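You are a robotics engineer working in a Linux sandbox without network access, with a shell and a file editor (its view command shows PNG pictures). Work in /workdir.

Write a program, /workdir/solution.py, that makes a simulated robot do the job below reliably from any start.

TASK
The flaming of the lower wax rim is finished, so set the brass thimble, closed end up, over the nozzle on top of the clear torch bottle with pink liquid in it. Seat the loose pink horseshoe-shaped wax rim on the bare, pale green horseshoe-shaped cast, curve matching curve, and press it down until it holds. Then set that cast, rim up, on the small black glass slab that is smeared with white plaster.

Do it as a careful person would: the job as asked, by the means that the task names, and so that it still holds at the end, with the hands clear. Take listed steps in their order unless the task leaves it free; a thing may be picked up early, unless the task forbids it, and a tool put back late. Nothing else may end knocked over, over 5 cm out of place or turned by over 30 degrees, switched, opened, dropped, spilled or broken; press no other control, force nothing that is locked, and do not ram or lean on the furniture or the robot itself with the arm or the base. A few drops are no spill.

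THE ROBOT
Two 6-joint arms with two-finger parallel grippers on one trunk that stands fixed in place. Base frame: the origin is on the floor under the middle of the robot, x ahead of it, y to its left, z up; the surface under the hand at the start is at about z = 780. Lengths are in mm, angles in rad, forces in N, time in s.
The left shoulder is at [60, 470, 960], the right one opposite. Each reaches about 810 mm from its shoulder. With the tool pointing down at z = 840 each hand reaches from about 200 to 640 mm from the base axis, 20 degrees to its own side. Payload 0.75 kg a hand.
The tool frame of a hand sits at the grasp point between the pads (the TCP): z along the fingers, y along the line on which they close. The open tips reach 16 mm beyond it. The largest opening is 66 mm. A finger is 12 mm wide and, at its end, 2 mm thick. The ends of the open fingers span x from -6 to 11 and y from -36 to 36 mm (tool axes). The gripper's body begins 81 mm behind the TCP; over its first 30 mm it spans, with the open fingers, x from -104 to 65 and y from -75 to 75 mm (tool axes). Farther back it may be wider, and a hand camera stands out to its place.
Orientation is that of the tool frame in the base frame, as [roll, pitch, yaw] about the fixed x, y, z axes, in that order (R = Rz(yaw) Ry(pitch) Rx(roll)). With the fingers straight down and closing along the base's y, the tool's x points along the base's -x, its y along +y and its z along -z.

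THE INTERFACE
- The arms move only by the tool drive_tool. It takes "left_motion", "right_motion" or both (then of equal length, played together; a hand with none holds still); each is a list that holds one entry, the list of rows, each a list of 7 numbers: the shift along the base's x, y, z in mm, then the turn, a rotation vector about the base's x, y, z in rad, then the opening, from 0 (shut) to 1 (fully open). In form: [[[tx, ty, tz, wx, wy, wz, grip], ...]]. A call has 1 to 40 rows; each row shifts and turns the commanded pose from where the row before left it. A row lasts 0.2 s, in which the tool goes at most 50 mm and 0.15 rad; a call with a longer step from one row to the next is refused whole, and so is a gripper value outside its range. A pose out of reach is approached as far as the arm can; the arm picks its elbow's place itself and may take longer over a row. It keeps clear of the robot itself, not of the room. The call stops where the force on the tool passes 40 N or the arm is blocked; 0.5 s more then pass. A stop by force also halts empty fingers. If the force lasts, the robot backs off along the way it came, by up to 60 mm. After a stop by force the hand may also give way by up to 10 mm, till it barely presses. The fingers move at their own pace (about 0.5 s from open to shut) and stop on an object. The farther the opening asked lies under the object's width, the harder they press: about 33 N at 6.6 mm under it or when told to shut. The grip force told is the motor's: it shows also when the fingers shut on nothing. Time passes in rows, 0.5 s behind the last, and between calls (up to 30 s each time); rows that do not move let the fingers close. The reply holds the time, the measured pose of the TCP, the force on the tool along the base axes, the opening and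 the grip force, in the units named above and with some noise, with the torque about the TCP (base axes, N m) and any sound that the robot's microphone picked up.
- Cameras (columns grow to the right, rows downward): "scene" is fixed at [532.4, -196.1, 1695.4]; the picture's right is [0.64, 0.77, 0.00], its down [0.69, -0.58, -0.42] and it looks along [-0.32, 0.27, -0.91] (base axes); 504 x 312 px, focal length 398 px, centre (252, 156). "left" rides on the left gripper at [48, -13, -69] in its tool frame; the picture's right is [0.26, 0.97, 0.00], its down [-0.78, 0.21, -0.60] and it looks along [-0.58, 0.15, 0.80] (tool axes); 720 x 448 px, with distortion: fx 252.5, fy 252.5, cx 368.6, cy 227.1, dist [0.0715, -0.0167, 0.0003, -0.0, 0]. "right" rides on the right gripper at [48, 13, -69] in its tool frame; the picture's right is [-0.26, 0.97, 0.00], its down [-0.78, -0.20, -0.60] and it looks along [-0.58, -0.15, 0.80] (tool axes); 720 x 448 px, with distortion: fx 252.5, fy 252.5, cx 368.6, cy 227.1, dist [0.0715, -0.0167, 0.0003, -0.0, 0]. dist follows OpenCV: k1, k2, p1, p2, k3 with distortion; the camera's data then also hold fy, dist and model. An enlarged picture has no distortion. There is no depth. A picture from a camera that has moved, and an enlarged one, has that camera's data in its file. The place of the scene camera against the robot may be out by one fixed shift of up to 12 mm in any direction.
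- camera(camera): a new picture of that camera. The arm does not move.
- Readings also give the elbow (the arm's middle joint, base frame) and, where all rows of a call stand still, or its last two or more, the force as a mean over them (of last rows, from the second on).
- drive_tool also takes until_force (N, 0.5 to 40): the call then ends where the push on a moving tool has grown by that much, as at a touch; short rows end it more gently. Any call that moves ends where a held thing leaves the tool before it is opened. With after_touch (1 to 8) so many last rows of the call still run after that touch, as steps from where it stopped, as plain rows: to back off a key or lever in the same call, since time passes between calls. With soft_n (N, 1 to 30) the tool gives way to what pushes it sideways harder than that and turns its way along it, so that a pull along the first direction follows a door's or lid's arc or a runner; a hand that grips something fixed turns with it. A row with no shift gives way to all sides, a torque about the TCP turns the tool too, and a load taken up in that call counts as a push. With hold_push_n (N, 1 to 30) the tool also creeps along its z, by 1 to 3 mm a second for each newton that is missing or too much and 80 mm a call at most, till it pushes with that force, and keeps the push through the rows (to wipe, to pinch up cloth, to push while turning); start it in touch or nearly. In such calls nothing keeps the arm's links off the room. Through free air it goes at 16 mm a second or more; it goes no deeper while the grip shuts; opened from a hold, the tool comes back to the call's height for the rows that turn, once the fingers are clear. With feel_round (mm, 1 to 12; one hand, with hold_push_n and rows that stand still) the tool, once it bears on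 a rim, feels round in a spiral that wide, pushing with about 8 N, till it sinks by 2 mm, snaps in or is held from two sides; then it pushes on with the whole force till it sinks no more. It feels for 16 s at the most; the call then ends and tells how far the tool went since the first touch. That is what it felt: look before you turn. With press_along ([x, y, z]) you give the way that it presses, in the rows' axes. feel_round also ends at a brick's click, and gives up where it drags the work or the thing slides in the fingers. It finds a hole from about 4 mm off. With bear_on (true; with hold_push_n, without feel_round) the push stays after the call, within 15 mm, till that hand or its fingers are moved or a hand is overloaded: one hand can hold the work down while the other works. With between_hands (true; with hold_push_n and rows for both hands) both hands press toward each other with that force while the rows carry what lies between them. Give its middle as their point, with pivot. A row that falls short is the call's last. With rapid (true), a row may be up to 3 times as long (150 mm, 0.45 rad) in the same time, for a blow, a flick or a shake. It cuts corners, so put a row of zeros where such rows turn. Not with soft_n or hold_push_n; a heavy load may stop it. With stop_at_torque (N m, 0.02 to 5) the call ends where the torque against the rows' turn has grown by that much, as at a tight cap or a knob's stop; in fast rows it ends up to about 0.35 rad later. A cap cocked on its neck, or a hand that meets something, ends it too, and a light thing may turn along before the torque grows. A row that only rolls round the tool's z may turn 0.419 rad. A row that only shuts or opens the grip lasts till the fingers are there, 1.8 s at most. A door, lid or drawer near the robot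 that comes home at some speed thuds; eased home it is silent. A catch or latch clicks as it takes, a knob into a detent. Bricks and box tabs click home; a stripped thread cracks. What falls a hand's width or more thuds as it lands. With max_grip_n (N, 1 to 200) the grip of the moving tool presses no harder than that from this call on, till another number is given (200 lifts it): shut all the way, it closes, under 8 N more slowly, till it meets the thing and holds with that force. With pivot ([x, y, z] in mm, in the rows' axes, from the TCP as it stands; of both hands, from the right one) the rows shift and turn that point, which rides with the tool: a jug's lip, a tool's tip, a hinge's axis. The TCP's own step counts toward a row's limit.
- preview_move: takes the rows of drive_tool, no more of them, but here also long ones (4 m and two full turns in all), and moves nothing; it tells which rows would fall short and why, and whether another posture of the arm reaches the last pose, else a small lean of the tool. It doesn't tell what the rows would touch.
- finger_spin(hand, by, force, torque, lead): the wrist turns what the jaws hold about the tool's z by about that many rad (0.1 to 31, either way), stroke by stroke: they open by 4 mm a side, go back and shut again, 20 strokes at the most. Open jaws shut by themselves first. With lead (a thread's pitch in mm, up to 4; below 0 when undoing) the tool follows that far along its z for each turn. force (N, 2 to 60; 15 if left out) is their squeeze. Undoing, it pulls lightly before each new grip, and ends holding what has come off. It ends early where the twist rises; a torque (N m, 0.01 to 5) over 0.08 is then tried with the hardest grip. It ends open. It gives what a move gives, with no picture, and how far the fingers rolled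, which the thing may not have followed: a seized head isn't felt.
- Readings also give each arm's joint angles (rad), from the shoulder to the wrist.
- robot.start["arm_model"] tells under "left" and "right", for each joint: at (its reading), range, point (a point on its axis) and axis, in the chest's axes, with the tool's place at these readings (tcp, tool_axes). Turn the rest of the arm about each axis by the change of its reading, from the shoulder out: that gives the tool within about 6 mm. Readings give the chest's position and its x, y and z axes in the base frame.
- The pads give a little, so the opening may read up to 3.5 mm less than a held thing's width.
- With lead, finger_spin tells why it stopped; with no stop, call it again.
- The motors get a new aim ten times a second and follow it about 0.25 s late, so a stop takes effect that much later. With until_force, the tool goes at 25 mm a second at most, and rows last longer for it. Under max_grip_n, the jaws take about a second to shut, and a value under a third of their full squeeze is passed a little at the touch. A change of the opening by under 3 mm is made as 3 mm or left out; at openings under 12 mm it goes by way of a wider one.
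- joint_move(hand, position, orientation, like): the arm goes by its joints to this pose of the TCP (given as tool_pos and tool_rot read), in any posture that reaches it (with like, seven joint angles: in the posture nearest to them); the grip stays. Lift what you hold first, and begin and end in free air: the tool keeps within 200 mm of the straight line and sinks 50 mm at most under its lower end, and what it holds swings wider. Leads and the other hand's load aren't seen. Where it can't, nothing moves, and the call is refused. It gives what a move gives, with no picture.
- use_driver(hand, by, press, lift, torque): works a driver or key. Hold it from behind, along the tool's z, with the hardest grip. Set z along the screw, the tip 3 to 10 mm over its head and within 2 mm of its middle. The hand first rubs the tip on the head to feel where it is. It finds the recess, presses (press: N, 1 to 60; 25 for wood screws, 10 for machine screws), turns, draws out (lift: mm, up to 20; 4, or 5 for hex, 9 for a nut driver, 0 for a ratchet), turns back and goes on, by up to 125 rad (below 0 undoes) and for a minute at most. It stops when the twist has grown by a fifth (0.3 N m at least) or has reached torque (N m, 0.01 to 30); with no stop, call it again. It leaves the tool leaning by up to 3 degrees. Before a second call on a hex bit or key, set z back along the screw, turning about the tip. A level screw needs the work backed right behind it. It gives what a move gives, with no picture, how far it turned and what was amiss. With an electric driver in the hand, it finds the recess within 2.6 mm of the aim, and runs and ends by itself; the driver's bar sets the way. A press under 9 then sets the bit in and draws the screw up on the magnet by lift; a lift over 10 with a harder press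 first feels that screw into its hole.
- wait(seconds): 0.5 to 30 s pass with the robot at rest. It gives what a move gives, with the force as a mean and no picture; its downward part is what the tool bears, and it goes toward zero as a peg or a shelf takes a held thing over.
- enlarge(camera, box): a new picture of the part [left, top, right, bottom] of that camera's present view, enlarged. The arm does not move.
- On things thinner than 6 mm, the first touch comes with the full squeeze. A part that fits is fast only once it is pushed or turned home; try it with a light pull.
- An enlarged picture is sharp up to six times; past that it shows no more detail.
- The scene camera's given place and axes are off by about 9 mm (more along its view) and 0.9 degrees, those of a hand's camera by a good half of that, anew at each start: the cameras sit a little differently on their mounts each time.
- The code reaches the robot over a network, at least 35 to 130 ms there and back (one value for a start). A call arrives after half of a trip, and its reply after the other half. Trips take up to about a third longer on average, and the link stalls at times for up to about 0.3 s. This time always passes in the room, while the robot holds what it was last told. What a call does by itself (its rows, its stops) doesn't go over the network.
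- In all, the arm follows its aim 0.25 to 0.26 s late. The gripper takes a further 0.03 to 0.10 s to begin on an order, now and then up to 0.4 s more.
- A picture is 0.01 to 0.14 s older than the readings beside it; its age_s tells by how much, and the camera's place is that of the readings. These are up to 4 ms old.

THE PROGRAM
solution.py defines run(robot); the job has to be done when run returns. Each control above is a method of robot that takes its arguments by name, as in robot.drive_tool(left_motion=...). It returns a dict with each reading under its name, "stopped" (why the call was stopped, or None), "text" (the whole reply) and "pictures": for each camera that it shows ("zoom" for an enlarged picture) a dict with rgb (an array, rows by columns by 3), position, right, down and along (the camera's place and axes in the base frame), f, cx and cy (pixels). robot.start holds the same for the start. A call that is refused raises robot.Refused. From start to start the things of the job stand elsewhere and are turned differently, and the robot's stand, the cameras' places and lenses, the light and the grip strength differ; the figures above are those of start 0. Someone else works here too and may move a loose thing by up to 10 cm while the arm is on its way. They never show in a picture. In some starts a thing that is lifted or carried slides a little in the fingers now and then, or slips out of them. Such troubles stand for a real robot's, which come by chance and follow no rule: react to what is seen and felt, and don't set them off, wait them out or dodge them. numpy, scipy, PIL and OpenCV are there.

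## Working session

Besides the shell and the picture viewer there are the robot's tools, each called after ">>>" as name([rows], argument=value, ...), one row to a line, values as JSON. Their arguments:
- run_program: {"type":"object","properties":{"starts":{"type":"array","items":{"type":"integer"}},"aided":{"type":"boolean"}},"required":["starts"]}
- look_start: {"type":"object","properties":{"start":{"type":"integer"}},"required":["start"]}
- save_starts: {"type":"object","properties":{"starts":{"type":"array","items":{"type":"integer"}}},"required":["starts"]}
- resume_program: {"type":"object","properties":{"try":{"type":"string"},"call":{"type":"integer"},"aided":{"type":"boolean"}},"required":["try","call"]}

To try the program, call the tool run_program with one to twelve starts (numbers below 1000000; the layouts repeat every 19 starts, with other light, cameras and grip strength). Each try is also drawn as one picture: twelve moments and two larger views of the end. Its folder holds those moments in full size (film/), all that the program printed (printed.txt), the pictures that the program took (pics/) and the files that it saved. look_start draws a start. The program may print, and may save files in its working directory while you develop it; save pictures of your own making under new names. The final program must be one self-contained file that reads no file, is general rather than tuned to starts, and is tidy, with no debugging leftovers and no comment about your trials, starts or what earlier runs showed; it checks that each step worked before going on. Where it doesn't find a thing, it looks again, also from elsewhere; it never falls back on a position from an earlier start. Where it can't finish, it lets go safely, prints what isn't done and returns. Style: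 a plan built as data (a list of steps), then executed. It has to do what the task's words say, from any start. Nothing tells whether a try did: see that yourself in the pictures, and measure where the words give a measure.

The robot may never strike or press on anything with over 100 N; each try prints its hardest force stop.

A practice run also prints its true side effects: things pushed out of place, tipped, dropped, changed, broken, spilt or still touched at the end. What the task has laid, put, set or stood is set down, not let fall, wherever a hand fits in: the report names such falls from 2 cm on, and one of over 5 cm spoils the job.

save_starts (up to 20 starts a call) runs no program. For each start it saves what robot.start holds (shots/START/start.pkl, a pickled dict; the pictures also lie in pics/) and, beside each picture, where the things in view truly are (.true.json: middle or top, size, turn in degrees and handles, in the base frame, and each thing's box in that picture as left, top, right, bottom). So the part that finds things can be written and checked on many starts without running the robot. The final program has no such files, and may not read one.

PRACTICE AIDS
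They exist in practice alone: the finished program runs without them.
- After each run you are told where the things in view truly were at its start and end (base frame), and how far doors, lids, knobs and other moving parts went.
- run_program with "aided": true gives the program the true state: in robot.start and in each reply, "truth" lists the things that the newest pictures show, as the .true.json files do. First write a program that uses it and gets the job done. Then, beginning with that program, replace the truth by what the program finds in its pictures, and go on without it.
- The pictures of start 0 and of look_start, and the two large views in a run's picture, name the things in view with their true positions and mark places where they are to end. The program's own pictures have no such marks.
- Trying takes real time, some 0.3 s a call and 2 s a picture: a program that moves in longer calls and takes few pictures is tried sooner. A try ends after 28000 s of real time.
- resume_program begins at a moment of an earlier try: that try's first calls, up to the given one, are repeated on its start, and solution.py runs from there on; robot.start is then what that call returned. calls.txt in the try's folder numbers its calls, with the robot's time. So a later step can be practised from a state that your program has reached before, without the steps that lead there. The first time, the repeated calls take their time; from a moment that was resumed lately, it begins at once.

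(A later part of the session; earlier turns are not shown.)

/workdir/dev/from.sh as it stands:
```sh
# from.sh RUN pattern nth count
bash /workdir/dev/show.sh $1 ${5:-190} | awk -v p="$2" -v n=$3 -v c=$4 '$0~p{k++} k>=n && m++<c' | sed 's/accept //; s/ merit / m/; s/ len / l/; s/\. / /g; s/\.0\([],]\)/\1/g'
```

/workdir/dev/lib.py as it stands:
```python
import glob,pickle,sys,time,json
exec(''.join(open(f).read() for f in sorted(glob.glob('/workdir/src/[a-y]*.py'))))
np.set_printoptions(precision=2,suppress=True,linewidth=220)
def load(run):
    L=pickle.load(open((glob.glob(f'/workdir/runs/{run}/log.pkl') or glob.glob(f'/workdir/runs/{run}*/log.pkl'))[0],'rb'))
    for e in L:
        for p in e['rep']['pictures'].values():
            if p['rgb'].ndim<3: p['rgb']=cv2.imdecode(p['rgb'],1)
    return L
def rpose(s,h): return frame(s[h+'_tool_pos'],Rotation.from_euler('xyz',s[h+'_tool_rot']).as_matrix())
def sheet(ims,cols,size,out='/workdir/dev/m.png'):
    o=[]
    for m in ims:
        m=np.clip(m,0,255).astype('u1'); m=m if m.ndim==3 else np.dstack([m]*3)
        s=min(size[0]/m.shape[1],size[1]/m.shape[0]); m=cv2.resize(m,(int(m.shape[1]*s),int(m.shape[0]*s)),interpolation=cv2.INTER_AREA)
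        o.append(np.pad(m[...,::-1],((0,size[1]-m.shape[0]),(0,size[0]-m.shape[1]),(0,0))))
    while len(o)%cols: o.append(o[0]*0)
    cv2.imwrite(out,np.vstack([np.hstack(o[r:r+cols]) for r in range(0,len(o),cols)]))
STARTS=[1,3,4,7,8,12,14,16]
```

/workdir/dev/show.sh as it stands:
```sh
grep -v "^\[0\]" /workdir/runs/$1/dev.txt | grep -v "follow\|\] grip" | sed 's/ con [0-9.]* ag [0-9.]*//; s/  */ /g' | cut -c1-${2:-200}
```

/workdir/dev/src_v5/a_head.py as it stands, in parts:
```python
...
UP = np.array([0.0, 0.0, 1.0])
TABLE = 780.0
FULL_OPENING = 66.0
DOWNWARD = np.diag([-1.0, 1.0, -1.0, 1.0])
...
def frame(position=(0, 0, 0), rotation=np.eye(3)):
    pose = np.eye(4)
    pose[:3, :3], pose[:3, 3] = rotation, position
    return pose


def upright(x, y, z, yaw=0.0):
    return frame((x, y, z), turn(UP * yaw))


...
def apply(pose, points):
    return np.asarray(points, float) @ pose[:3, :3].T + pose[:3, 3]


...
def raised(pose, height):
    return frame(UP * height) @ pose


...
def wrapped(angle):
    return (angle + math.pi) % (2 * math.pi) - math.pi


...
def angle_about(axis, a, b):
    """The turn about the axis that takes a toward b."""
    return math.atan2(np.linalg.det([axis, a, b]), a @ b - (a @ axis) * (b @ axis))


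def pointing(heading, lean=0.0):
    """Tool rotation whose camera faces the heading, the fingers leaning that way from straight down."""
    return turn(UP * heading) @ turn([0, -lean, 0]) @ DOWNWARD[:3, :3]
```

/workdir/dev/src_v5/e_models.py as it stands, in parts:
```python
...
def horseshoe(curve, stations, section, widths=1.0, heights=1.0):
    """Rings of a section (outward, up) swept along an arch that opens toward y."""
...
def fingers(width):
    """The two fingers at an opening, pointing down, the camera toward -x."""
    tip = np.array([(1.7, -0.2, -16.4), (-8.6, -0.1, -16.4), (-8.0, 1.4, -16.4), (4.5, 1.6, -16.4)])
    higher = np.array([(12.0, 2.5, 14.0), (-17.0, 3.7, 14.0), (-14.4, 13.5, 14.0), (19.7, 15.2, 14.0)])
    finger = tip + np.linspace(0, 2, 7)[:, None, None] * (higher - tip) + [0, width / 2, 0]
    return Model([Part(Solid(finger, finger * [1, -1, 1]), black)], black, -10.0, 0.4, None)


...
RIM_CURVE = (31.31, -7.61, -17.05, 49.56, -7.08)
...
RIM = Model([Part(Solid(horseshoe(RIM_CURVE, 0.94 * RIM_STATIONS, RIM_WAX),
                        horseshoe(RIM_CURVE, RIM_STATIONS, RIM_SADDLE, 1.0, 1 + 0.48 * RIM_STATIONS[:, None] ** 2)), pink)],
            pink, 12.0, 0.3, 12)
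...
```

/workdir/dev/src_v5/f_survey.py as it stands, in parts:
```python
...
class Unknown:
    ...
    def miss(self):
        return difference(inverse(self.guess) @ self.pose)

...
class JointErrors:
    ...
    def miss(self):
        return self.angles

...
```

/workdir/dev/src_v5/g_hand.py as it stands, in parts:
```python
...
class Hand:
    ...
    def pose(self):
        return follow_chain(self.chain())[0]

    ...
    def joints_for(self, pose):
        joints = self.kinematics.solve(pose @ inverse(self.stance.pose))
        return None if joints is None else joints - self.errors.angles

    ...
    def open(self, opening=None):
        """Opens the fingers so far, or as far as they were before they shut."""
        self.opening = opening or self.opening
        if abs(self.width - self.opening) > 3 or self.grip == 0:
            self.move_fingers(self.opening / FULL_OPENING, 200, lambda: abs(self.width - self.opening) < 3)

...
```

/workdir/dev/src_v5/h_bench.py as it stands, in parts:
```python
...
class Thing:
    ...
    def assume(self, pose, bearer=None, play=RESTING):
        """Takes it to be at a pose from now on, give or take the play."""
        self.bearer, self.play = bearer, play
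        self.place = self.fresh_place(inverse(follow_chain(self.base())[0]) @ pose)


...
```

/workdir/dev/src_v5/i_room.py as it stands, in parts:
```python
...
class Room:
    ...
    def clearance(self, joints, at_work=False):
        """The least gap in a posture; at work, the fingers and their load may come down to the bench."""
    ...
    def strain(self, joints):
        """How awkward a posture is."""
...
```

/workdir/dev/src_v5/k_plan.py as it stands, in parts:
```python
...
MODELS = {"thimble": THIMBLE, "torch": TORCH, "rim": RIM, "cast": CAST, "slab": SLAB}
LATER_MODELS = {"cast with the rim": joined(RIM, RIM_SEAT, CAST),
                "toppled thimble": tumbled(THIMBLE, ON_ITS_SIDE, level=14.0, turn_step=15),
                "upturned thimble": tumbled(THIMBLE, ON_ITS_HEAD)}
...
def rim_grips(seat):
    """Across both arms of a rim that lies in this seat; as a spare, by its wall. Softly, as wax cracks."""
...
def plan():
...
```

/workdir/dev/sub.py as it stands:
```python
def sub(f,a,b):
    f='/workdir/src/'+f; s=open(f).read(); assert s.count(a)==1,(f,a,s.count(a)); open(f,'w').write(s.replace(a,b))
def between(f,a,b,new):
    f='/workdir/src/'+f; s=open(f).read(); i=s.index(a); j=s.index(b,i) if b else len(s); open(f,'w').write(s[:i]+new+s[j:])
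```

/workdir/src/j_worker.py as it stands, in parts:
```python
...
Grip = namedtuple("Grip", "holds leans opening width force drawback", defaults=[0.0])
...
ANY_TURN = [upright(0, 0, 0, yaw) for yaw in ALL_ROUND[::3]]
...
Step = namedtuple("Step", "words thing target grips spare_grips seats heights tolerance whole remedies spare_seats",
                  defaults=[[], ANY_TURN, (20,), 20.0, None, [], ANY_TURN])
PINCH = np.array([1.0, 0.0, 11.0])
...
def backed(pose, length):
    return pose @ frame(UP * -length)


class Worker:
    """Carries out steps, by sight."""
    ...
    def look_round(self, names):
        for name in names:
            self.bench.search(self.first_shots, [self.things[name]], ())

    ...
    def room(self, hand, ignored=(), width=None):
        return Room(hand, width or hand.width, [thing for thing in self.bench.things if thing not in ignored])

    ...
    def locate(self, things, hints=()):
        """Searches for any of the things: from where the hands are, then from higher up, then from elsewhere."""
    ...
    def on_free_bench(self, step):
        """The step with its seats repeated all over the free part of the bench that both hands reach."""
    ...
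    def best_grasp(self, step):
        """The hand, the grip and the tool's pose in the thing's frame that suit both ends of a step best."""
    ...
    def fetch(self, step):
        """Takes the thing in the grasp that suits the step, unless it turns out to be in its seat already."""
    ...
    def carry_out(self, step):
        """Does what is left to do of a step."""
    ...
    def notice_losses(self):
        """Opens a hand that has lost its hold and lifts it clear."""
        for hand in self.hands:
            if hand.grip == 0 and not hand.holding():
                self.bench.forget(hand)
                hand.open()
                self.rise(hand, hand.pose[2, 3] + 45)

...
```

>>> run_program(starts=[117,122,124], aided=true)

```text
start 117: the program crashed; ended at 650 s after 540 calls; force stops 0; side effects: lower rim tipped; lower rim is still touched; picture: runs/030_start117/film.png
truly, at the start (base frame, mm): tall snuffing thimble middle [314.0, -157.0, 797.0], turned -54.0 degrees; torch head middle [441.0, -11.0, 916.0], turned 86.0 degrees; lower jaw cast middle [347.0, 173.0, 791.0], turned -15.0 degrees; mixing slab middle [490.0, 117.0, 782.0], turned -38.0 degrees; alcohol torch middle [441.0, -11.0, 843.0], turned 86.0 degrees; lower wax rim middle [344.0, 20.0, 790.0], turned -90.0 degrees; plaster lump middle [532.0, 116.0, 789.0], turned -35.0 degrees; hot rim plate middle [570.0, -134.0, 789.0], turned -87.0 degrees
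truly, at the end (base frame, mm): tall snuffing thimble middle [314.0, -157.0, 797.0], turned -54.0 degrees; torch head middle [441.0, -11.0, 916.0], turned 86.0 degrees; lower jaw cast middle [347.0, 173.0, 791.0], turned -15.0 degrees; mixing slab middle [490.0, 117.0, 782.0], turned -38.0 degrees; lower wax rim middle [417.0, 429.0, 834.0], turned 96.0 degrees; upper wax rim middle [627.0, 583.0, 791.0], turned 142.0 degrees; upper jaw cast middle [631.0, 589.0, 805.0], turned 142.0 degrees; flowered table mat middle [693.0, 415.0, 780.0], turned -90.0 degrees; spirit lamp middle [703.0, 364.0, 802.0], turned -90.0 degrees; wax spatula middle [684.0, 280.0, 790.0], turned -130.0 degrees; jar-mounted wax spoon middle [729.0, 407.0, 821.0], turned -90.0 degrees; wax stick middle [679.0, 243.0, 785.0], turned -117.0 degrees; grey stone bur middle [742.0, 455.0, 824.0], turned -82.0 degrees; plaster lump middle [532.0, 116.0, 789.0], turned -35.0 degrees; wax stick middle [694.0, 239.0, 786.0], turned -120.0 degrees; clear waste bag middle [620.0, 708.0, 811.0]
truly, parts that move: tooth box lid turns from 0 (shut) to 170 (open) degrees: -0 at the start, -0 to -0 on the way, -0 at the end; tooth box lid turns from 0 (shut) to 170 (open) degrees: -0 at the start, -0 to -0 on the way, -0 at the end; curing box door turns from 0 (shut) to 115 (open) degrees: 0 at the start, 0 to 0 on the way, 0 at the end; tooth box lid turns from 0 (shut) to 170 (open) degrees: -0 at the start, -0 to -0 on the way, -0 at the end; pliers handle turns from 0 (shut) to -22 (open) degrees: 0 at the start, 0 to 0 on the way, 0 at the end; start button slides from 0 (shut) to 3 (open) mm: -0 at the start, -0 to -0 on the way, -0 at the end; kitchen scale tare button slides from 0 (shut) to 2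 (open) mm: -0 at the start, -0 to -0 on the way, -0 at the end; rag wheel turns from 0 (shut) to 360 (open) degrees: -0 at the start, -0 to -0 on the way, -0 at the end
-0.4 9.5 n/a
-0.4 11.5 n/a
{0.35: [0, 0, 0, 0, 0, 0, 0, 0, 0, 0, 0, 0], 0.2: [0, 0, 0, 0, 0, 0], 0.45: [1, 0, 0, 0]}
wall 3 0.6 left 10.3 [ 0  0  0  0  0 -1]
wall 3 0.75 right 10.5 [-4  6 -8 14  8 -1]
wall 0 0.45 left 15.1 [  5  -4  -2  -5 -17   2]
wall 2 0.75 TROUBLE the rim is not where it was
the rim is nowhere to be seen
the rim is not where it was
the rim is nowhere to be seen
the rim is not where it was
the rim is not where it was
the rim is not where it was
the rim is not where it was
the rim is not where it was
the rim is not where it was
the rim is not where it was
Traceback (most recent call last):
  File "solution.py", line 1659, in run
    try: plain_run(rb)
         ~~~~~~~~~^^^^
  File "solution.py", line 1601, in run
    k, l = cases[c]; st = w.on_free_bench(Step('x', 'rim', 'bench', [wall._replace(holds=[wall.holds[k]], leans=(l,))]))
                          ~~~~~~~~~~~~~~~^^^^^^^^^^^^^^^^^^^^^^^^^^^^^^^^^^^^^^^^^^^^^^^^^^^^^^^^^^^^^^^^^^^^^^^^^^^^^^^
  File "solution.py", line 1277, in on_free_bench
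    * (np.linalg.norm((thing.pose - spot)[:2, 3]) > 30) for spot in SPARE_SPOTS])
                       ^^^^^^^^^^
  File "solution.py", line 799, in pose
    return follow_chain(self.chain())[0]
           ~~~~~~~~~~~~^^^^^^^^^^^^^^
  File "solution.py", line 536, in follow_chain
    pose, effect = link.after(pose)
                   ^^^^^^^^^^
AttributeError: 'NoneType' object has no attribute 'after'

start 122: the program ran to its end; ended at 553 s after 506 calls; force stops 0; side effects: none; picture: runs/030_start122/film.png
truly, at the start (base frame, mm): tall snuffing thimble middle [340.0, -263.0, 797.0], turned 153.0 degrees; torch head middle [406.0, -211.0, 916.0], turned 79.0 degrees; lower jaw cast middle [302.0, 124.0, 791.0], turned 140.0 degrees; mixing slab middle [496.0, 133.0, 782.0], turned -96.0 degrees; alcohol torch middle [406.0, -211.0, 843.0], turned 79.0 degrees; lower wax rim middle [344.0, -30.0, 790.0], turned -90.0 degrees; plaster lump middle [518.0, 96.0, 789.0], turned -93.0 degrees; hot rim plate middle [570.0, -184.0, 789.0], turned -87.0 degrees; sponge middle [555.0, -400.0, 796.0]
truly, at the end (base frame, mm): tall snuffing thimble middle [340.0, -263.0, 797.0], turned 153.0 degrees; torch head middle [406.0, -211.0, 916.0], turned 79.0 degrees; lower jaw cast middle [302.0, 124.0, 791.0], turned 140.0 degrees; mixing slab middle [496.0, 133.0, 782.0], turned -96.0 degrees; lower wax rim middle [391.0, 6.0, 790.0], turned -43.0 degrees; plaster lump middle [518.0, 96.0, 789.0], turned -93.0 degrees; alcohol torch middle [406.0, -211.0, 843.0], turned 79.0 degrees; hot rim plate middle [570.0, -184.0, 789.0], turned -87.0 degrees; wax stick middle [679.0, 193.0, 785.0], turned -117.0 degrees; wax stick middle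 [694.0, 189.0, 786.0], turned -120.0 degrees; blue work cloth middle [739.0, -100.0, 786.0], its own corners [[640.0, -37.0, 783.0], [635.0, -184.0, 786.0], [818.0, -200.0, 781.0], [819.0, -41.0, 785.0]], 95% lying open; tooth box lid middle [757.0, 29.0, 793.0], turned to -0.0 degrees (shut 0.0, open 170.0); tooth box middle [757.0, 29.0, 785.0], turned -164.0 degrees; wax scoop middle [732.0, 134.0, 783.0], turned 37.0 degrees; wax spatula middle [684.0, 230.0, 790.0], turned -130.0 degrees; tooth box lid middle [765.0, 59.0, 793.0], turned to -0.0 degrees (shut 0.0, open 170.0)
truly, parts that move: tooth box lid turns from 0 (shut) to 170 (open) degrees: -0 at the start, -0 to -0 on the way, -0 at the end; pliers handle turns from 0 (shut) to -22 (open) degrees: 0 at the start, 0 to 0 on the way, 0 at the end; tooth box lid turns from 0 (shut) to 170 (open) degrees: -0 at the start, -0 to -0 on the way, -0 at the end; tooth box lid turns from 0 (shut) to 170 (open) degrees: -0 at the start, -0 to -0 on the way, -0 at the end; curing box door turns from 0 (shut) to 115 (open) degrees: 0 at the start, 0 to 0 on the way, 0 at the end
{0.35: [1, 0, 0, 0, 0, 0, 0, -1, 0, 0, 0, 0], 0.2: [0, 0, 0, 0, 0, 0], 0.45: [1, 1, 0, 0], -0.4: [0, 0]}
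wall 4 -0.45 left 10.3 [ 0 -1  0  1  0  1]
wall 5 0.45 left 10.1 [-1 -1  0  0  0 -1]
wall 3 0.45 right 10.1 [ 0  0  0  0  0 -1]
wall 4 0.6 right 10.3 [0 0 0 0 0 0]
wall 1 0.45 right 16.3 [ 0 -3 -2 -4  9 -4]
wall 0 0.6 left 16.6 [  4  -5  -2  -6 -13   1]
wall 4 0.75 right 10.3 [ 0 -1  1  1  1  1]
wall 4 0.45 right 10.3 [ 0 -1  0 -1  0  0]

start 124: the program ran to its end; ended at 1192 s after 938 calls; force stops 0; side effects: lower rim tipped; picture: runs/030_start124/film.png
truly, at the start (base frame, mm): tall snuffing thimble middle [372.0, -84.0, 797.0], turned 132.0 degrees; torch head middle [401.0, -193.0, 916.0], turned 62.0 degrees; lower jaw cast middle [318.0, 251.0, 791.0], turned -13.0 degrees; mixing slab middle [469.0, 158.0, 782.0], turned 137.0 degrees; plaster lump middle [427.0, 163.0, 789.0], turned 140.0 degrees; alcohol torch middle [401.0, -193.0, 843.0], turned 62.0 degrees; lower wax rim middle [344.0, 20.0, 790.0], turned -90.0 degrees; hot rim plate middle [570.0, -134.0, 789.0], turned -87.0 degrees
truly, at the end (base frame, mm): tall snuffing thimble middle [372.0, -84.0, 797.0], turned 132.0 degrees; torch head middle [401.0, -193.0, 916.0], turned 62.0 degrees; lower jaw cast middle [318.0, 251.0, 791.0], turned -13.0 degrees; mixing slab middle [476.0, 155.0, 782.0], turned 138.0 degrees; lower wax rim middle [399.0, 196.0, 792.0], turned 78.0 degrees; plaster lump middle [436.0, 154.0, 789.0], turned 148.0 degrees; wax stick middle [679.0, 243.0, 785.0], turned -117.0 degrees; wax spatula middle [684.0, 280.0, 790.0], turned -130.0 degrees; alcohol torch middle [401.0, -193.0, 843.0], turned 62.0 degrees; wax stick middle [694.0, 239.0, 786.0], turned -120.0 degrees; wax scoop middle [732.0, 184.0, 783.0], turned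 37.0 degrees; pliers handle middle [732.0, 249.0, 784.0], turned to 0.0 degrees (shut 0.0, open -22.0); spirit lamp middle [703.0, 364.0, 802.0], turned -90.0 degrees; modelling probe middle [741.0, 237.0, 788.0], turned -128.0 degrees; red pen middle [746.0, 184.0, 784.0], turned 37.0 degrees; wire pliers middle [752.0, 239.0, 784.0], turned -90.0 degrees
truly, parts that move: tooth box lid turns from 0 (shut) to 170 (open) degrees: -0 at the start, -0 to -0 on the way, -0 at the end; pliers handle turns from 0 (shut) to -22 (open) degrees: 0 at the start, 0 to 0 on the way, 0 at the end; dial turns from 0 (shut) to 355 (open) degrees: 0 at the start, 0 to 0 on the way, 0 at the end; tooth box lid turns from 0 (shut) to 170 (open) degrees: -0 at the start, -0 to -0 on the way, -0 at the end; tooth box lid turns from 0 (shut) to 170 (open) degrees: -0 at the start, -0 to -0 on the way, -0 at the end; curing box door turns from 0 (shut) to 115 (open) degrees: 0 at the start, 0 to 0 on the way, 0 at the end; start button slides from 0 (shut) to 3 (open) mm: -0 at the start, -0 to -0 on the way, -0 at the end; kitchen scale tare button slides from 0 (shut) to 2 (open) mm: -0 at the start, -0 to -0 on the way, -0 at the end
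{0.35: [0, 0, 1, 0, 0, 0, 0, 1, 0, 0, 0, 1], 0.2: [1, 0, 1, 1, -1, -1], 0.45: [0, 1, 0, 0], -0.4: [0, 0]}
wall 2 0.45 TROUBLE stopped in row 6 (left hand): the held thing left the tool; the commanded pose is now the measured one
wall 1 -0.45 TROUBLE the fingers missed the rim
wall 2 0.6 left 10.2 [ 2  1  4  0 -6 -1]
wall 3 -0.6 left 10.2 [ 0  0  0  0  0 -1]
wall 5 -0.6 left 10.2 [0 0 1 2 0 0]
wall 4 0.6 left 10.2 [ 0 -1  0  0  1  1]
wall 3 0.6 left 10.2 [ 0 -1  0  0  0 -2]
wall 1 0.45 TROUBLE the rim is not where it was
the rim is nowhere to be seen
the fingers missed the rim
the fingers missed the rim
the fingers missed the rim
the fingers missed the rim
the fingers missed the rim
the fingers missed the rim
the fingers missed the rim
the fingers missed the rim
the rim is not where it was
the fingers missed the rim
the fingers missed the rim
the fingers missed the rim
the fingers missed the rim
the fingers missed the rim
the fingers missed the rim
the fingers missed the rim
```

```bash
cd /workdir; for r in 030_start117 030_start124; do n=$(grep -n "rim is nowhere" runs/$r/dev.txt | head -1 | cut -d: -f1); echo == $r; head -n $n runs/$r/dev.txt | grep -v "follow\|candidate\|route\|view" | sed 's/ con [0-9.]* ag [0-9.]*//; s/  */ /g; s/accept //; s/ merit / m/; s/ len / l/; s/\. / /g' | awk '/width/{k=NR} {a[NR]=$0} END{for(i=k-3;i<=k+14&&i<=NR;i++)print substr(a[i],1,200)}'; done; grep -n "width" runs/028_start121/dev.txt
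```

```text
== 030_start117
[350] align [-0.3 -0.2 0.5 -0.1 -0.2 -0.2]
[352] v166 rim left m0.90 l246 sur 3.23 at [349.1 7.4 790.6] yaw -43.7 tilt 1.3 rel [349.1 7 0.3] miss [-2.1 7.7 -0 0.8 1.1 1.2] TRUE [347.0, 11.0, 790.0] -44.0 0
[352] align [-1.2 0.3 -0.3 -0.1 -0.1 -0.2]
[354] width 9.70 16.40
[356] v167 rim left m0.76 l153 sur 1.74 at [349.8 5.4 814.9] yaw -41.2 tilt 2.3 rel [-0.9 17.1 32.2] miss [ 1.4 -0.8 -0 0.5 1.1 2.8] TRUE [347.0, 10.0, 815.0] -43.0 0
[359] reject v168 rim left m0.57 l141
[361] v169 rim left m0.75 l144 sur 5.46 at [346.8 41.5 811.1] yaw 91.7 tilt 4.7 rel [-1.1 17.7 32.1] miss [0.6 0 0.2 4.2 1.8 1.8] TRUE [342.0, 41.0, 811.0] 88.0 3
[361] align [ 4.5 0 -0.1 0.4 -4.6 1.6]
[363] v170 rim left m0.73 l149 sur 3.29 at [344.7 41.1 810.3] yaw 89.4 tilt 1.3 rel [-1 17.5 31.9] miss [0.4 0.2 0.2 3.3 0.8 0.8] TRUE [340.0, 41.0, 810.0] 87.0 5
[363] align [-0.9 -0.6 -0.1 0.1 0.9 -1.2]
[364] touch 0 [ 1.4 -0.4 1.3] [-5.5, 17.7, 7.7]
[365] touch 3 [ 2 -1.2 1.3] [-5.9, 17.2, 10.6]
[366] v171 rim left m0.75 l153 sur 6.43 at [347.1 39.3 790.5] yaw 90.3 tilt 2.1 rel [ 0.2 17.3 32.5] miss [-0.2 0.4 -1.2 2.4 0.8 0.2] TRUE [342.0, 39.0, 791.0] 87.0 1
[366] rel [-1.5 -1.8 0.2 1.8 1.1 0.2]
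[369] reject v172 rim left m0.08 l216
[374] reject v173 rim left m0.56 l214
[375] reject v174 rim scene m0.61 l416
[391] reject v175 rim scene m0.42 l394
== 030_start124
[486] align [-2 1.6 0.2 0.2 -0.4 -0.3]
[488] v223 rim left m0.97 l280 sur 0.67 at [342.5 68 789.9] yaw -4.5 tilt 0.4 rel [342.2 69.7 -0.6] miss [-0.1 0.3 -0.4 4.4 -0.5 5.1] TRUE [339.0, 68.0, 790.0] -5.0 0
[488] align [ 1.2 -0.4 2.9 0.2 -0.2 -0.6]
[490] width 17.30 9.90
[492] v224 rim left m1.00 l287 sur 3.54 at [342.5 65.7 815.1] yaw -5.8 tilt 16.2 rel [ 6 -13 28.8] miss [-3.8 -3.1 -1.3 -3.5 15.9 -0.9] TRUE [340.0, 65.0, 815.0] -7.0 15
[494] v225 rim left m1.00 l288 sur 1.29 at [389.1 40.2 823 ] yaw 133.6 tilt 3.0 rel [ 6.2 -12.9 28.7] miss [-3.5 -3.1 -1.3 -3.5 15.6 -1 ] TRUE [386.0, 41.0, 823.0] 133.0 4
[496] v226 rim left m1.00 l284 sur 0.99 at [389.9 37 811.1] yaw 135.4 tilt 0.3 rel [ 6.3 -12.9 28.6] miss [-3.4 -3.1 -1.3 -3.5 15.4 -1 ] TRUE [386.0, 38.0, 811.0] 135.0 1
[496] align [ 0.4 1 0.3 -0.2 0.1 0.7]
[497] touch 0 [ 0.2 -0 0 ] [0.0, -0.3, 5.4]
[498] touch 3 [ 0.7 -0.5 -0.2] [-1.3, 0.6, 7.8]
[499] v227 rim left m1.00 l288 sur 0.62 at [390.9 37.4 790.6] yaw 135.1 tilt 0.3 rel [ 6.4 -12.9 28.5] miss [-3.3 -3.1 -1.2 -3.6 15.3 -1.1] TRUE [387.0, 38.0, 791.0] 135.0 0
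[499] rel [-1 0.1 0 0.4 0 0.4]
[502] reject v228 rim left m0.42 l309
[511] reject v229 rim scene m0.39 l134
[512] reject v230 rim left m0.51 l257
[516] reject v231 rim scene m0.39 l136
[521] reject v232 rim scene m0.41 l135
[526] reject v233 rim scene m0.38 l123
82:[42] width 28.10 25.40
126:[67] width 16.50 7.70
158:[89] width 52.90 11.90
205:[116] width 53.50 12.50
```

```bash
cd /workdir/dev; export OMP_NUM_THREADS=1; cat > t_wall.py <<'E'
from lib import *
from scipy.spatial import cKDTree
def dense(tube,n=5,m=6):
    t=np.concatenate([np.linspace(tube[k],tube[k+1],n) for k in range(len(tube)-1)])
    return np.linspace(t,np.roll(t,-1,1),m).reshape(-1,3)
tree=cKDTree(np.vstack([dense(t,4,10) for t in RIM.parts[0].solid.tubes]))
for op in (28,32,36):
  F=np.vstack([dense(t,8,10) for t in fingers(op).parts[0].solid.tubes]); F=apply(DOWNWARD,F)
  for s in (0,.75,.85):
    mid,outer=horseshoe(RIM_CURVE,(s,),[(-1,15.5),(0,15.5)])[0]
    for side in (1,-1)[:1+(s>0)]:
        h=angle_about(UP,np.eye(3)[0],outer-mid)+side*math.pi/2
        o=[]
        for lean in (-.75,-.6,-.45,-.3,-.15,0,.15,.3,.45,.6,.75):
            g=frame(mid,pointing(h,lean))@frame(-PINCH)
            o.append(min(tree.query(apply(backed(g,b),F))[0].min() for b in (0,3,6,10,15)))
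        print(op,s,f'heading {math.degrees(wrapped(h)):5.0f}',np.round(o,1))
E
python3 t_wall.py; cat t0.py; grep -h "width" ../runs/0{17,18,19,20,23}*/dev.txt | awk '$3<25{print int($3)}' | sort -n | uniq -c | tr '\n' ';'
```

```text
28 0 heading     0 [0.1 0.1 0.1 0.3 0.2 0.2 0.1 0.1 0.  0.1 0.1]
28 0.75 heading    74 [6.  5.9 5.8 5.9 6.  6.  6.  5.7 4.9 2.6 0.2]
28 0.75 heading  -106 [0.3 0.2 1.4 4.  6.  6.1 6.  5.7 5.3 5.2 5. ]
28 0.85 heading    78 [6.1 5.9 5.8 6.  6.  6.1 6.  5.7 5.3 5.1 2.5]
28 0.85 heading  -102 [0.1 0.7 4.  5.9 6.  6.  5.9 5.7 5.3 5.2 5. ]
32 0 heading     0 [0.1 0.1 0.3 0.4 0.9 0.9 0.3 0.2 0.1 0.1 0.1]
32 0.75 heading    74 [7.8 7.8 7.7 7.8 7.9 7.9 7.1 5.6 3.8 1.7 0.1]
32 0.75 heading  -106 [0.3 0.3 0.8 3.  4.9 6.6 7.9 7.5 7.3 7.  6.9]
32 0.85 heading    78 [7.9 7.7 7.7 7.8 7.9 8.  7.9 7.5 6.7 4.4 1.6]
32 0.85 heading  -102 [0.2 0.2 3.2 5.7 7.8 7.9 7.8 7.6 7.2 7.1 6.8]
36 0 heading     0 [0.1 0.1 0.1 0.8 1.9 1.6 1.  0.2 0.2 0.1 0.2]
36 0.75 heading    74 [9.7 9.6 9.5 8.9 8.  7.  5.7 4.3 2.7 0.8 0.1]
36 0.75 heading  -106 [0.2 0.2 0.2 2.  3.7 5.3 6.7 7.9 8.9 8.9 8.8]
36 0.85 heading    78 [9.8 9.6 9.6 9.7 9.7 9.8 8.7 7.3 5.4 3.3 0.7]
36 0.85 heading  -102 [0.3 0.3 2.1 4.5 6.6 8.2 9.7 9.4 9.1 8.9 8.7]
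from lib import *
import lib
def LOG(*a):
    if a[0] in('grasp',): print('   ',*[round(float(x),2) if isinstance(x,(float,np.floating)) else x for x in a],end=';')
lib.LOG=LOG
class Fake:
    def __init__(s,start): s.start=start
    def enlarge(s,camera,box):
        p=s.start['pictures'][camera]; return {'pictures':{'zoom':p}}
for i in map(int,sys.argv[1:]):
    t0=time.time(); w=Worker(Fake(pickle.load(open(f'/workdir/shots/{i}/start.pkl','rb'))),{**MODELS,**LATER_MODELS}); w.look_round(MODELS)
    print('\n',i,[n for n,t in w.things.items() if not t.place],round(time.time()-t0,1))
    for st in plan():
        if st.thing in LATER_MODELS: w.things['cast with the rim'].assume(w.things['cast'].pose); w.things['cast'].place=w.things['rim'].place=None
        try: t0=time.time(); w.best_grasp(st); print('      ',round(time.time()-t0,1))
        except Exception as e: print('   ',repr(e))
     17 10;      2 11;      2 12;      2 13;      1 14;
```

```bash
cd /workdir/dev; export OMP_NUM_THREADS=1; python3 - <<'E'
from sub import *
between('k_plan.py','def rim_grips(seat):','def plan():','''def rim_grips(seat):
    """Across both arms of a rim that lies in this seat; as a spare, by its wall. Softly, as wax cracks.

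    Fingers that lean far would squeeze the tapering arch out ahead of them, or hook it from inside.
    """
    def by_wall(stations, side, leans, drawback=2.0):
        wall = apply(seat, horseshoe(RIM_CURVE, stations, [(-1, 15.5), (0, 15.5)]))
        holds = [(middle, angle_about(UP, np.eye(3)[0], outer - middle) + math.copysign(math.pi / 2, side * station))
                 for station, (middle, outer) in zip(stations, wall)]
        return Grip(holds, leans, 34.0, 12.0, 11, drawback)

    across = [(apply(seat, (0, 10, 15.0)), side * math.pi / 2) for side in (1, -1)]
    return ([Grip(across, (0.2, 0.05, -0.1, -0.25, -0.4, 0.3, 0.4), FULL_OPENING, 52.0, 13)],
            [by_wall((-0.85, 0.85), 1, (0.0, 0.15, 0.3, 0.45, -0.2, -0.4, -0.6)),
             by_wall((-0.85, 0.85), -1, (0.0, -0.15, -0.3, 0.2, 0.4, 0.6, 0.75)),
             by_wall((-0.01, 0.01), 1, (0.0, 0.15, -0.15), 6.0)])


''')
E
cat > t_lay.py <<'E'
from lib import *
import lib
lib.LOG=lambda *a:None
class Fake:
    def __init__(s,start): s.start=start
print([[round(math.degrees(wrapped(h))) for _,h in g.holds] for g in rim_grips(np.eye(4))[1]])
NM={'thimble':'tall snuffing thimble','torch':'alcohol torch','rim':'lower wax rim','cast':'lower jaw cast','slab':'mixing slab'}
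def world(i):
    w=Worker(Fake(pickle.load(open(f'/workdir/shots/{i}/start.pkl','rb'))),{**MODELS,**LATER_MODELS}); T={}
    for f in glob.glob(f'/workdir/shots/{i}/pics/*.true.json'):
        d=json.load(open(f)); T.update({t['name']:t for t in (d if isinstance(d,list) else d['things'])})
    for n,k in NM.items():
        if k in T: t=T[k]; w.things[n].assume(upright(*(t.get('centre') or t['middle'])[:2],TABLE,math.radians(t.get('yaw',0))))
    if not w.things['thimble'].place or 1: w.things['thimble'].assume(raised(w.things['torch'].pose,128.5))
    return w
def tell(w,st):
    h,g,gr=w.best_grasp(st)
    if h is None: return None
    t=w.things[st.thing]; P=t.pose@gr
    gap=w.room(h,[t],g.opening).clearance(h.joints_for(P),True)
    return f'{h.side[0]} op{g.opening:.0f} d{g.drawback:.0f} lean {math.acos(-P[2,2]):.2f} gap {gap:.0f}'
if __name__=='__main__':
  for i in range(19):
    w=world(i); o=[]
    for st in plan()[1:]:
        if st.thing in LATER_MODELS: w.things['cast with the rim'].assume(w.things['cast'].pose); w.things['cast'].place=w.things['rim'].place=None
        o.append(tell(w,st) or 'ASIDE '+str(tell(w,w.on_free_bench(Step('',st.thing,'bench',st.grips+st.spare_grips)))))
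    print(i,' | '.join(o))
E
python3 t_lay.py
```

```text
[[102, 78], [-78, -102], [178, 2]]
0 l op66 d0 lean 0.20 gap 45 | l op66 d0 lean 0.30 gap 58
1 l op66 d0 lean 0.10 gap 31 | l op66 d0 lean 0.20 gap 60
2 l op66 d0 lean 0.05 gap 53 | l op66 d0 lean 0.20 gap 74
3 l op66 d0 lean 0.40 gap 27 | l op66 d0 lean 0.20 gap 59
4 l op66 d0 lean 0.20 gap 30 | l op66 d0 lean 0.40 gap 60
5 l op66 d0 lean 0.05 gap 43 | l op66 d0 lean 0.05 gap 53
6 l op66 d0 lean 0.05 gap 48 | l op66 d0 lean 0.20 gap 49
7 ASIDE l op34 d2 lean 0.40 gap 26 | l op66 d0 lean 0.20 gap 83
8 l op66 d0 lean 0.30 gap 53 | l op66 d0 lean 0.20 gap 62
9 l op66 d0 lean 0.05 gap 49 | l op66 d0 lean 0.30 gap 74
10 l op66 d0 lean 0.05 gap 81 | l op66 d0 lean 0.05 gap 71
11 l op66 d0 lean 0.20 gap 50 | l op66 d0 lean 0.20 gap 69
12 ASIDE l op34 d6 lean 0.15 gap 18 | l op66 d0 lean 0.20 gap 83
13 l op66 d0 lean 0.40 gap 12 | l op66 d0 lean 0.20 gap 61
14 l op66 d0 lean 0.20 gap 42 | l op66 d0 lean 0.20 gap 69
15 l op66 d0 lean 0.25 gap 29 | l op66 d0 lean 0.20 gap 83
16 l op66 d0 lean 0.30 gap 51 | l op66 d0 lean 0.20 gap 39
17 l op66 d0 lean 0.20 gap 18 | l op66 d0 lean 0.40 gap 66
18 l op66 d0 lean 0.05 gap 41 | l op66 d0 lean 0.20 gap 31
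```

```bash
cd /workdir/dev; export OMP_NUM_THREADS=1; cat > _t.py <<'E'
from t_lay import *
for i in (7,12,13,17):
    w=world(i); print(i,{n:t.pose[:2,3].round() for n,t in w.things.items() if t.place})
    t=w.things['rim']
    for s in (-.85,-.6,-.45,-.3,.3,.45,.6,.85):
        mid,outer=horseshoe(RIM_CURVE,(s,),[(-1,15.5),(0,15.5)])[0]; o=[]
        for side in (1,-1):
            hd=angle_about(UP,np.eye(3)[0],outer-mid)+math.copysign(math.pi/2,side*s)
            for lean in (-.6,-.4,-.2,0,.2,.4,.6,.75):
                P=t.pose@frame(mid,pointing(hd,lean))@frame(-PINCH); best=-99
                for h in w.hands:
                    r=w.room(h,[t],34); j=h.joints_for(P)
                    if r.strain(j)<9: best=max(best,min(r.clearance(j,True),r.clearance(h.joints_for(raised(P,40)),True) if h.joints_for(raised(P,40)) is not None else -99))
                o.append('  .' if best<-50 else f'{best:3.0f}')
            o.append('|')
        if i in (7,12): print(f'{s:5}',*o)
E
python3 _t.py; sed -i 's/for s in (0,.75,.85)/for s in (.3,.45,.6)/; s/(28,32,36)/(28,32)/' t_wall.py; python3 t_wall.py; bash from.sh 028_start121 "width 16" 1 12
```

```text
[[102, 78], [-78, -102], [178, 2]]
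7 {'thimble': array([406., -32.]), 'torch': array([406., -32.]), 'rim': array([394.,  70.]), 'cast': array([404., 286.]), 'slab': array([518., 140.]), 'bench': array([0., 0.])}
-0.85  22  26  18  15  15  15  15  15 |  15  15  15  15  18  26  28   . |
 -0.6  15  26  16  10   8   8   8   8 |   8   8   8  10  15  25  28  14 |
-0.45  13  30  17   7   2   2   2   2 |   2   2   2   6  16  28  28  14 |
 -0.3  14  39  25  11  -2  -2  -2  -2 |  -2  -2  -2   9  23  37  29  15 |
  0.3   .   .  -2  -2   1  10   .   . |   .  29   .   .   .   .   .   . |
 0.45   .   .  -2   6  15  19  27  21 |  29  25  15   8  -2   .   .   . |
  0.6   .   .  -2  -2   3  10  18  21 |  20  13   5  -2  -2   .   .   . |
 0.85   .   .  -2  -2  -2  -2   5   9 |   6  -2  -2  -2  -2   .   .   . |
12 {'thimble': array([392., -57.]), 'torch': array([392., -57.]), 'rim': array([344.,  20.]), 'cast': array([443., 250.]), 'slab': array([463.,  56.]), 'bench': array([0., 0.])}
-0.85   1  -2  -2  -2  -1   2  10  19 |  11   3  -1  -2  -2  -2   0   . |
 -0.6   3   0  -0  -0   0   2   9  16 |   7   3   0  -0  -0   0   3   7 |
-0.45   8   2   1   0   0   2   5  11 |   5   2   0   0   1   2   7  13 |
 -0.3  18   7  -0  -2  -2  -2  -1   1 |  -1  -2  -2  -2  -0   6  17  14 |
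  0.3 -16  -2  -2  -2  -2   8  35  21 |  20  31  13  -2  -2  -2 -16  -8 |
 0.45  -6  -2  -2  -2  -2  -0  25  21 |   4  21   3  -2  -2  -2  -7  -2 |
  0.6  -2  -2  -2  -2  -2  -2  13  21 |   2  11  -2  -2  -2  -2  -2   . |
 0.85   .  -2  -2  -2  -2   0   2   9 |   9   0  -2  -2  -2  -2   .   . |
13 {'thimble': array([377., -87.]), 'torch': array([377., -87.]), 'rim': array([344.,  20.]), 'cast': array([330., 115.]), 'slab': array([469., 171.]), 'bench': array([0., 0.])}
17 {'thimble': array([ 467., -126.]), 'torch': array([ 467., -126.]), 'rim': array([344., -30.]), 'cast': array([326.,  81.]), 'slab': array([508.,  73.]), 'bench': array([0., 0.])}
28 0.3 heading    45 [0.2 0.1 0.1 0.1 0.1 0.1 0.1 0.1 0.1 0.1 0.1]
28 0.3 heading  -135 [0.1 0.1 0.1 0.1 0.1 0.1 0.1 0.1 0.2 0.2 0.3]
28 0.45 heading    58 [1.  0.7 0.7 1.  0.9 0.3 0.1 0.2 0.1 0.1 0.1]
28 0.45 heading  -122 [0.1 0.2 0.  0.2 0.2 0.3 0.3 1.1 1.8 1.7 1.8]
28 0.6 heading    67 [6.  5.9 5.9 6.  5.7 4.7 3.5 2.1 0.5 0.1 0.1]
28 0.6 heading  -113 [0.1 0.3 0.3 0.4 1.6 3.2 4.4 5.6 5.3 5.2 5. ]
32 0.3 heading    45 [0.2 0.3 0.2 0.2 0.2 0.2 0.1 0.2 0.2 0.1 0.1]
32 0.3 heading  -135 [0.1 0.1 0.1 0.1 0.2 0.1 0.2 0.2 0.2 0.2 0.2]
32 0.45 heading    58 [0.3 0.2 0.4 0.4 0.2 0.1 0.1 0.1 0.1 0.1 0.1]
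32 0.45 heading  -122 [0.1 0.1 0.1 0.1 0.1 0.1 0.3 0.6 1.  1.  1.1]
32 0.6 heading    67 [5.4 5.1 5.3 5.2 4.4 3.5 2.4 1.1 0.1 0.1 0.1]
32 0.6 heading  -113 [0.1 0.1 0.1 0.5 0.7 2.1 3.4 4.5 5.4 6.  6. ]
[67] width 16.50 7.70
[69] v042 rim left m0.99 l238 sur 1.56 at [386.3 72.7 809.7] yaw -91.9 tilt 2.9 rel [ -0.3 -15.5 26.7] miss [ 2.9 -0.5 -0.7 0.6 -3.5 -2 ]
[69] view bench [0 0 0.] 0 1.00
[69] route left 850.25 2.00 4.19 18.37
[71] v043 rim left m0.97 l239 sur 1.81 at [344.1 158.1 823 ] yaw 134.5 tilt 2.2 rel [ -0.2 -15.5 26.5] miss [ 2.9 -0.5 -0.4 1.1 -4 -2 ]
[73] v044 rim left m0.98 l240 sur 1.10 at [343.3 159.2 811.3] yaw 135.1 tilt 0.4 rel [ -0.2 -15.5 26.4] miss [ 2.9 -0.5 -0.4 1.4 -4.2 -2 ]
[73] align [-0.8 1.7 0.6 -0.2 -0.3 0 ]
[75] v045 rim left m0.99 l240 sur 0.90 at [345.4 160 809.9] yaw 135.1 tilt 0.4 rel [ -0.1 -15.6 26.4] miss [ 2.9 -0.5 -0.4 1.7 -4.4 -2 ]
[75] align [ 0.4 -0.4 -0.6 -0.4 -0.2 0 ]
[76] touch 0 [1.3 1.5 1.4] [4, -2.9, 7.6]
[77] touch 3 [1.6 1.3 0.8] [2.6, -1.6, 9.7]
[78] v046 rim left m0.98 l241 sur 1.37 at [346.6 161.2 791.2] yaw 135.1 tilt 0.3 rel [ -0.1 -15.6 26.4] miss [ 2.9 -0.4 -0.3 2 -4.4 -2 ]
```

```bash
cd /workdir/dev; export OMP_NUM_THREADS=1; sed -i 's/for s in (.3,.45,.6)/for s in (0,)/; s/(28,32)/(44,54,66)/' t_wall.py; python3 t_wall.py; python3 - <<'E'
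from sub import *
sub('k_plan.py','def by_wall(stations, side, leans, drawback=2.0):','def by_wall(stations, side, leans, opening=32.0, drawback=2.0):')
sub('k_plan.py','leans, 34.0, 12.0, 11, drawback)','leans, opening, 12.0, 11, drawback)')
sub('k_plan.py','(0.0, 0.15, -0.15), 6.0)','(0.0, 0.15, -0.15, 0.3, -0.3), 62.0, 4.0)')
E
cat > t_mc.py <<'E'
from t_lay import *
rng=np.random.default_rng(1); w=world(10); w.things['thimble'].assume(raised(upright(420,-60,TABLE),128.5)); w.things['torch'].assume(upright(420,-60,TABLE))
st=plan()[1]; t=w.things['rim']; res=[]
while len(res)<50:
    r,a=rng.uniform(58,115),rng.uniform(0,6.28); p=upright(420+r*math.cos(a),-60+r*math.sin(a),TABLE,rng.uniform(0,6.28))
    if p[0,3]>500 or np.linalg.norm(apply(p,t.bulk)[:,:2]-[420,-60],axis=1).min()<32: continue
    t.assume(p); res.append((round(r),tell(w,w.on_free_bench(Step('',st.thing,'bench',st.grips+st.spare_grips)))))
print('; '.join(f'{r}:{x[2:9] if x else "-"}' for r,x in sorted(res,key=lambda e:e[0])))
t.assume(upright(381,22,TABLE,math.radians(-79))); w.things['torch'].assume(upright(441,-11,TABLE)); w.things['thimble'].assume(upright(441,-11,TABLE+128.5))
print(tell(w,w.on_free_bench(Step('',st.thing,'bench',st.grips+st.spare_grips))))
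E
python3 t_lay.py | grep ASIDE; python3 t_mc.py
```

```text
44 0 heading     0 [0.2 0.1 0.2 1.4 3.1 3.2 2.  0.8 0.3 0.1 0.1]
54 0 heading     0 [0.1 0.1 0.4 2.2 4.  4.6 3.5 2.  0.6 0.3 0.1]
66 0 heading     0 [0.1 0.6 2.4 3.8 5.1 6.1 4.7 3.1 1.4 0.3 0.1]
7 ASIDE l op32 d2 lean 0.40 gap 26 | l op66 d0 lean 0.20 gap 83
12 ASIDE l op62 d4 lean 0.30 gap 26 | l op66 d0 lean 0.20 gap 83
[[102, 78], [-78, -102], [178, 2]]
59:-; 60:op32 d2; 60:op32 d2; 62:-; 62:-; 64:op32 d2; 66:op32 d2; 67:op32 d2; 69:-; 69:op32 d2; 70:-; 70:-; 72:op32 d2; 74:op32 d2; 74:op66 d0; 74:op32 d2; 76:-; 77:op32 d2; 77:op66 d0; 79:op32 d2; 82:op66 d0; 84:-; 86:op32 d2; 87:-; 87:op66 d0; 87:op32 d2; 91:op66 d0; 92:op32 d2; 97:op66 d0; 97:op66 d0; 98:op62 d4; 99:op62 d4; 99:op66 d0; 101:op66 d0; 102:op66 d0; 102:op66 d0; 103:op32 d2; 105:op66 d0; 105:op66 d0; 106:op32 d2; 106:op66 d0; 107:op66 d0; 107:op66 d0; 109:op66 d0; 112:op66 d0; 113:op66 d0; 113:op66 d0; 113:op32 d2; 113:op66 d0; 115:op32 d2
None
```

```bash
cd /workdir/dev; export OMP_NUM_THREADS=1; python3 - <<'E'
from sub import *
sub('k_plan.py','(0.0, 0.15, 0.3, 0.45, -0.2, -0.4, -0.6)','(0.0, 0.15, 0.3, 0.45, 0.58, -0.2, -0.4, -0.6)')
E
python3 t_lay.py | grep ASIDE; python3 t_mc.py | tail -n 2 | cut -c1-330; cat > walls.py <<'E'


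# dev only: moves the rim about by each kind of wall grip
def run(robot):
    steps, w = plan(), Worker(robot, {**MODELS, **LATER_MODELS})
    w.look_round(MODELS); rim = w.things['rim']; G = rim_grips(np.eye(4))[1]
    rng = np.random.default_rng(int(abs(robot.start['left_tool_pos'][2] * 10)))
    cases = [(2, l) for l in (0.3, -0.3, 0.15, 0.3, 0.0, -0.15, 0.3)] + [(0, l) for l in (0.58, 0.45, 0.58, -0.6, 0.3)] + [(1, l) for l in (0.75, 0.6, 0.4, -0.3)]
    for c in rng.permutation(len(cases)):
        k, l = cases[c]; st = w.on_free_bench(Step('x', 'rim', 'bench', [G[k]._replace(leans=(l,))], seats=[ANY_TURN[i] for i in rng.permutation(8)[:4]]))
        if w.best_grasp(st)[0] is None: print(k, l, 'n/a'); continue
        try:
            w.fetch(st); h = rim.bearer; wd = h.width; m = rim.place.miss() * [1, 1, 1, 57, 57, 57]; w.carry_out(st); print(k, l, h.side[0], wd, *np.round(m).astype(int), '|', *np.round(rim.place.miss() * [1, 1, 1, 57, 57, 57]).astype(int)[[0, 1, 5]])
        except Trouble as t:
            print(k, l, 'TROUBLE', t); w.notice_losses()
            if not rim.place and not w.locate([rim]): return
E
cd ..; bash dev/mk.sh dev/walls.py
```

```text
7 ASIDE l op32 d2 lean 0.40 gap 26 | l op66 d0 lean 0.20 gap 83
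12 ASIDE l op62 d4 lean 0.30 gap 26 | l op66 d0 lean 0.20 gap 83
59:-; 60:op32 d2; 60:op32 d2; 62:-; 62:-; 64:op32 d2; 66:op32 d2; 67:op32 d2; 69:-; 69:op32 d2; 70:-; 70:-; 72:op32 d2; 74:op32 d2; 74:op66 d0; 74:op32 d2; 76:-; 77:op32 d2; 77:op66 d0; 79:op32 d2; 82:op66 d0; 84:-; 86:op32 d2; 87:-; 87:op66 d0; 87:op32 d2; 91:op66 d0; 92:op32 d2; 97:op66 d0; 97:op66 d0; 98:op62 d4; 99:op62 d4; 
None
```

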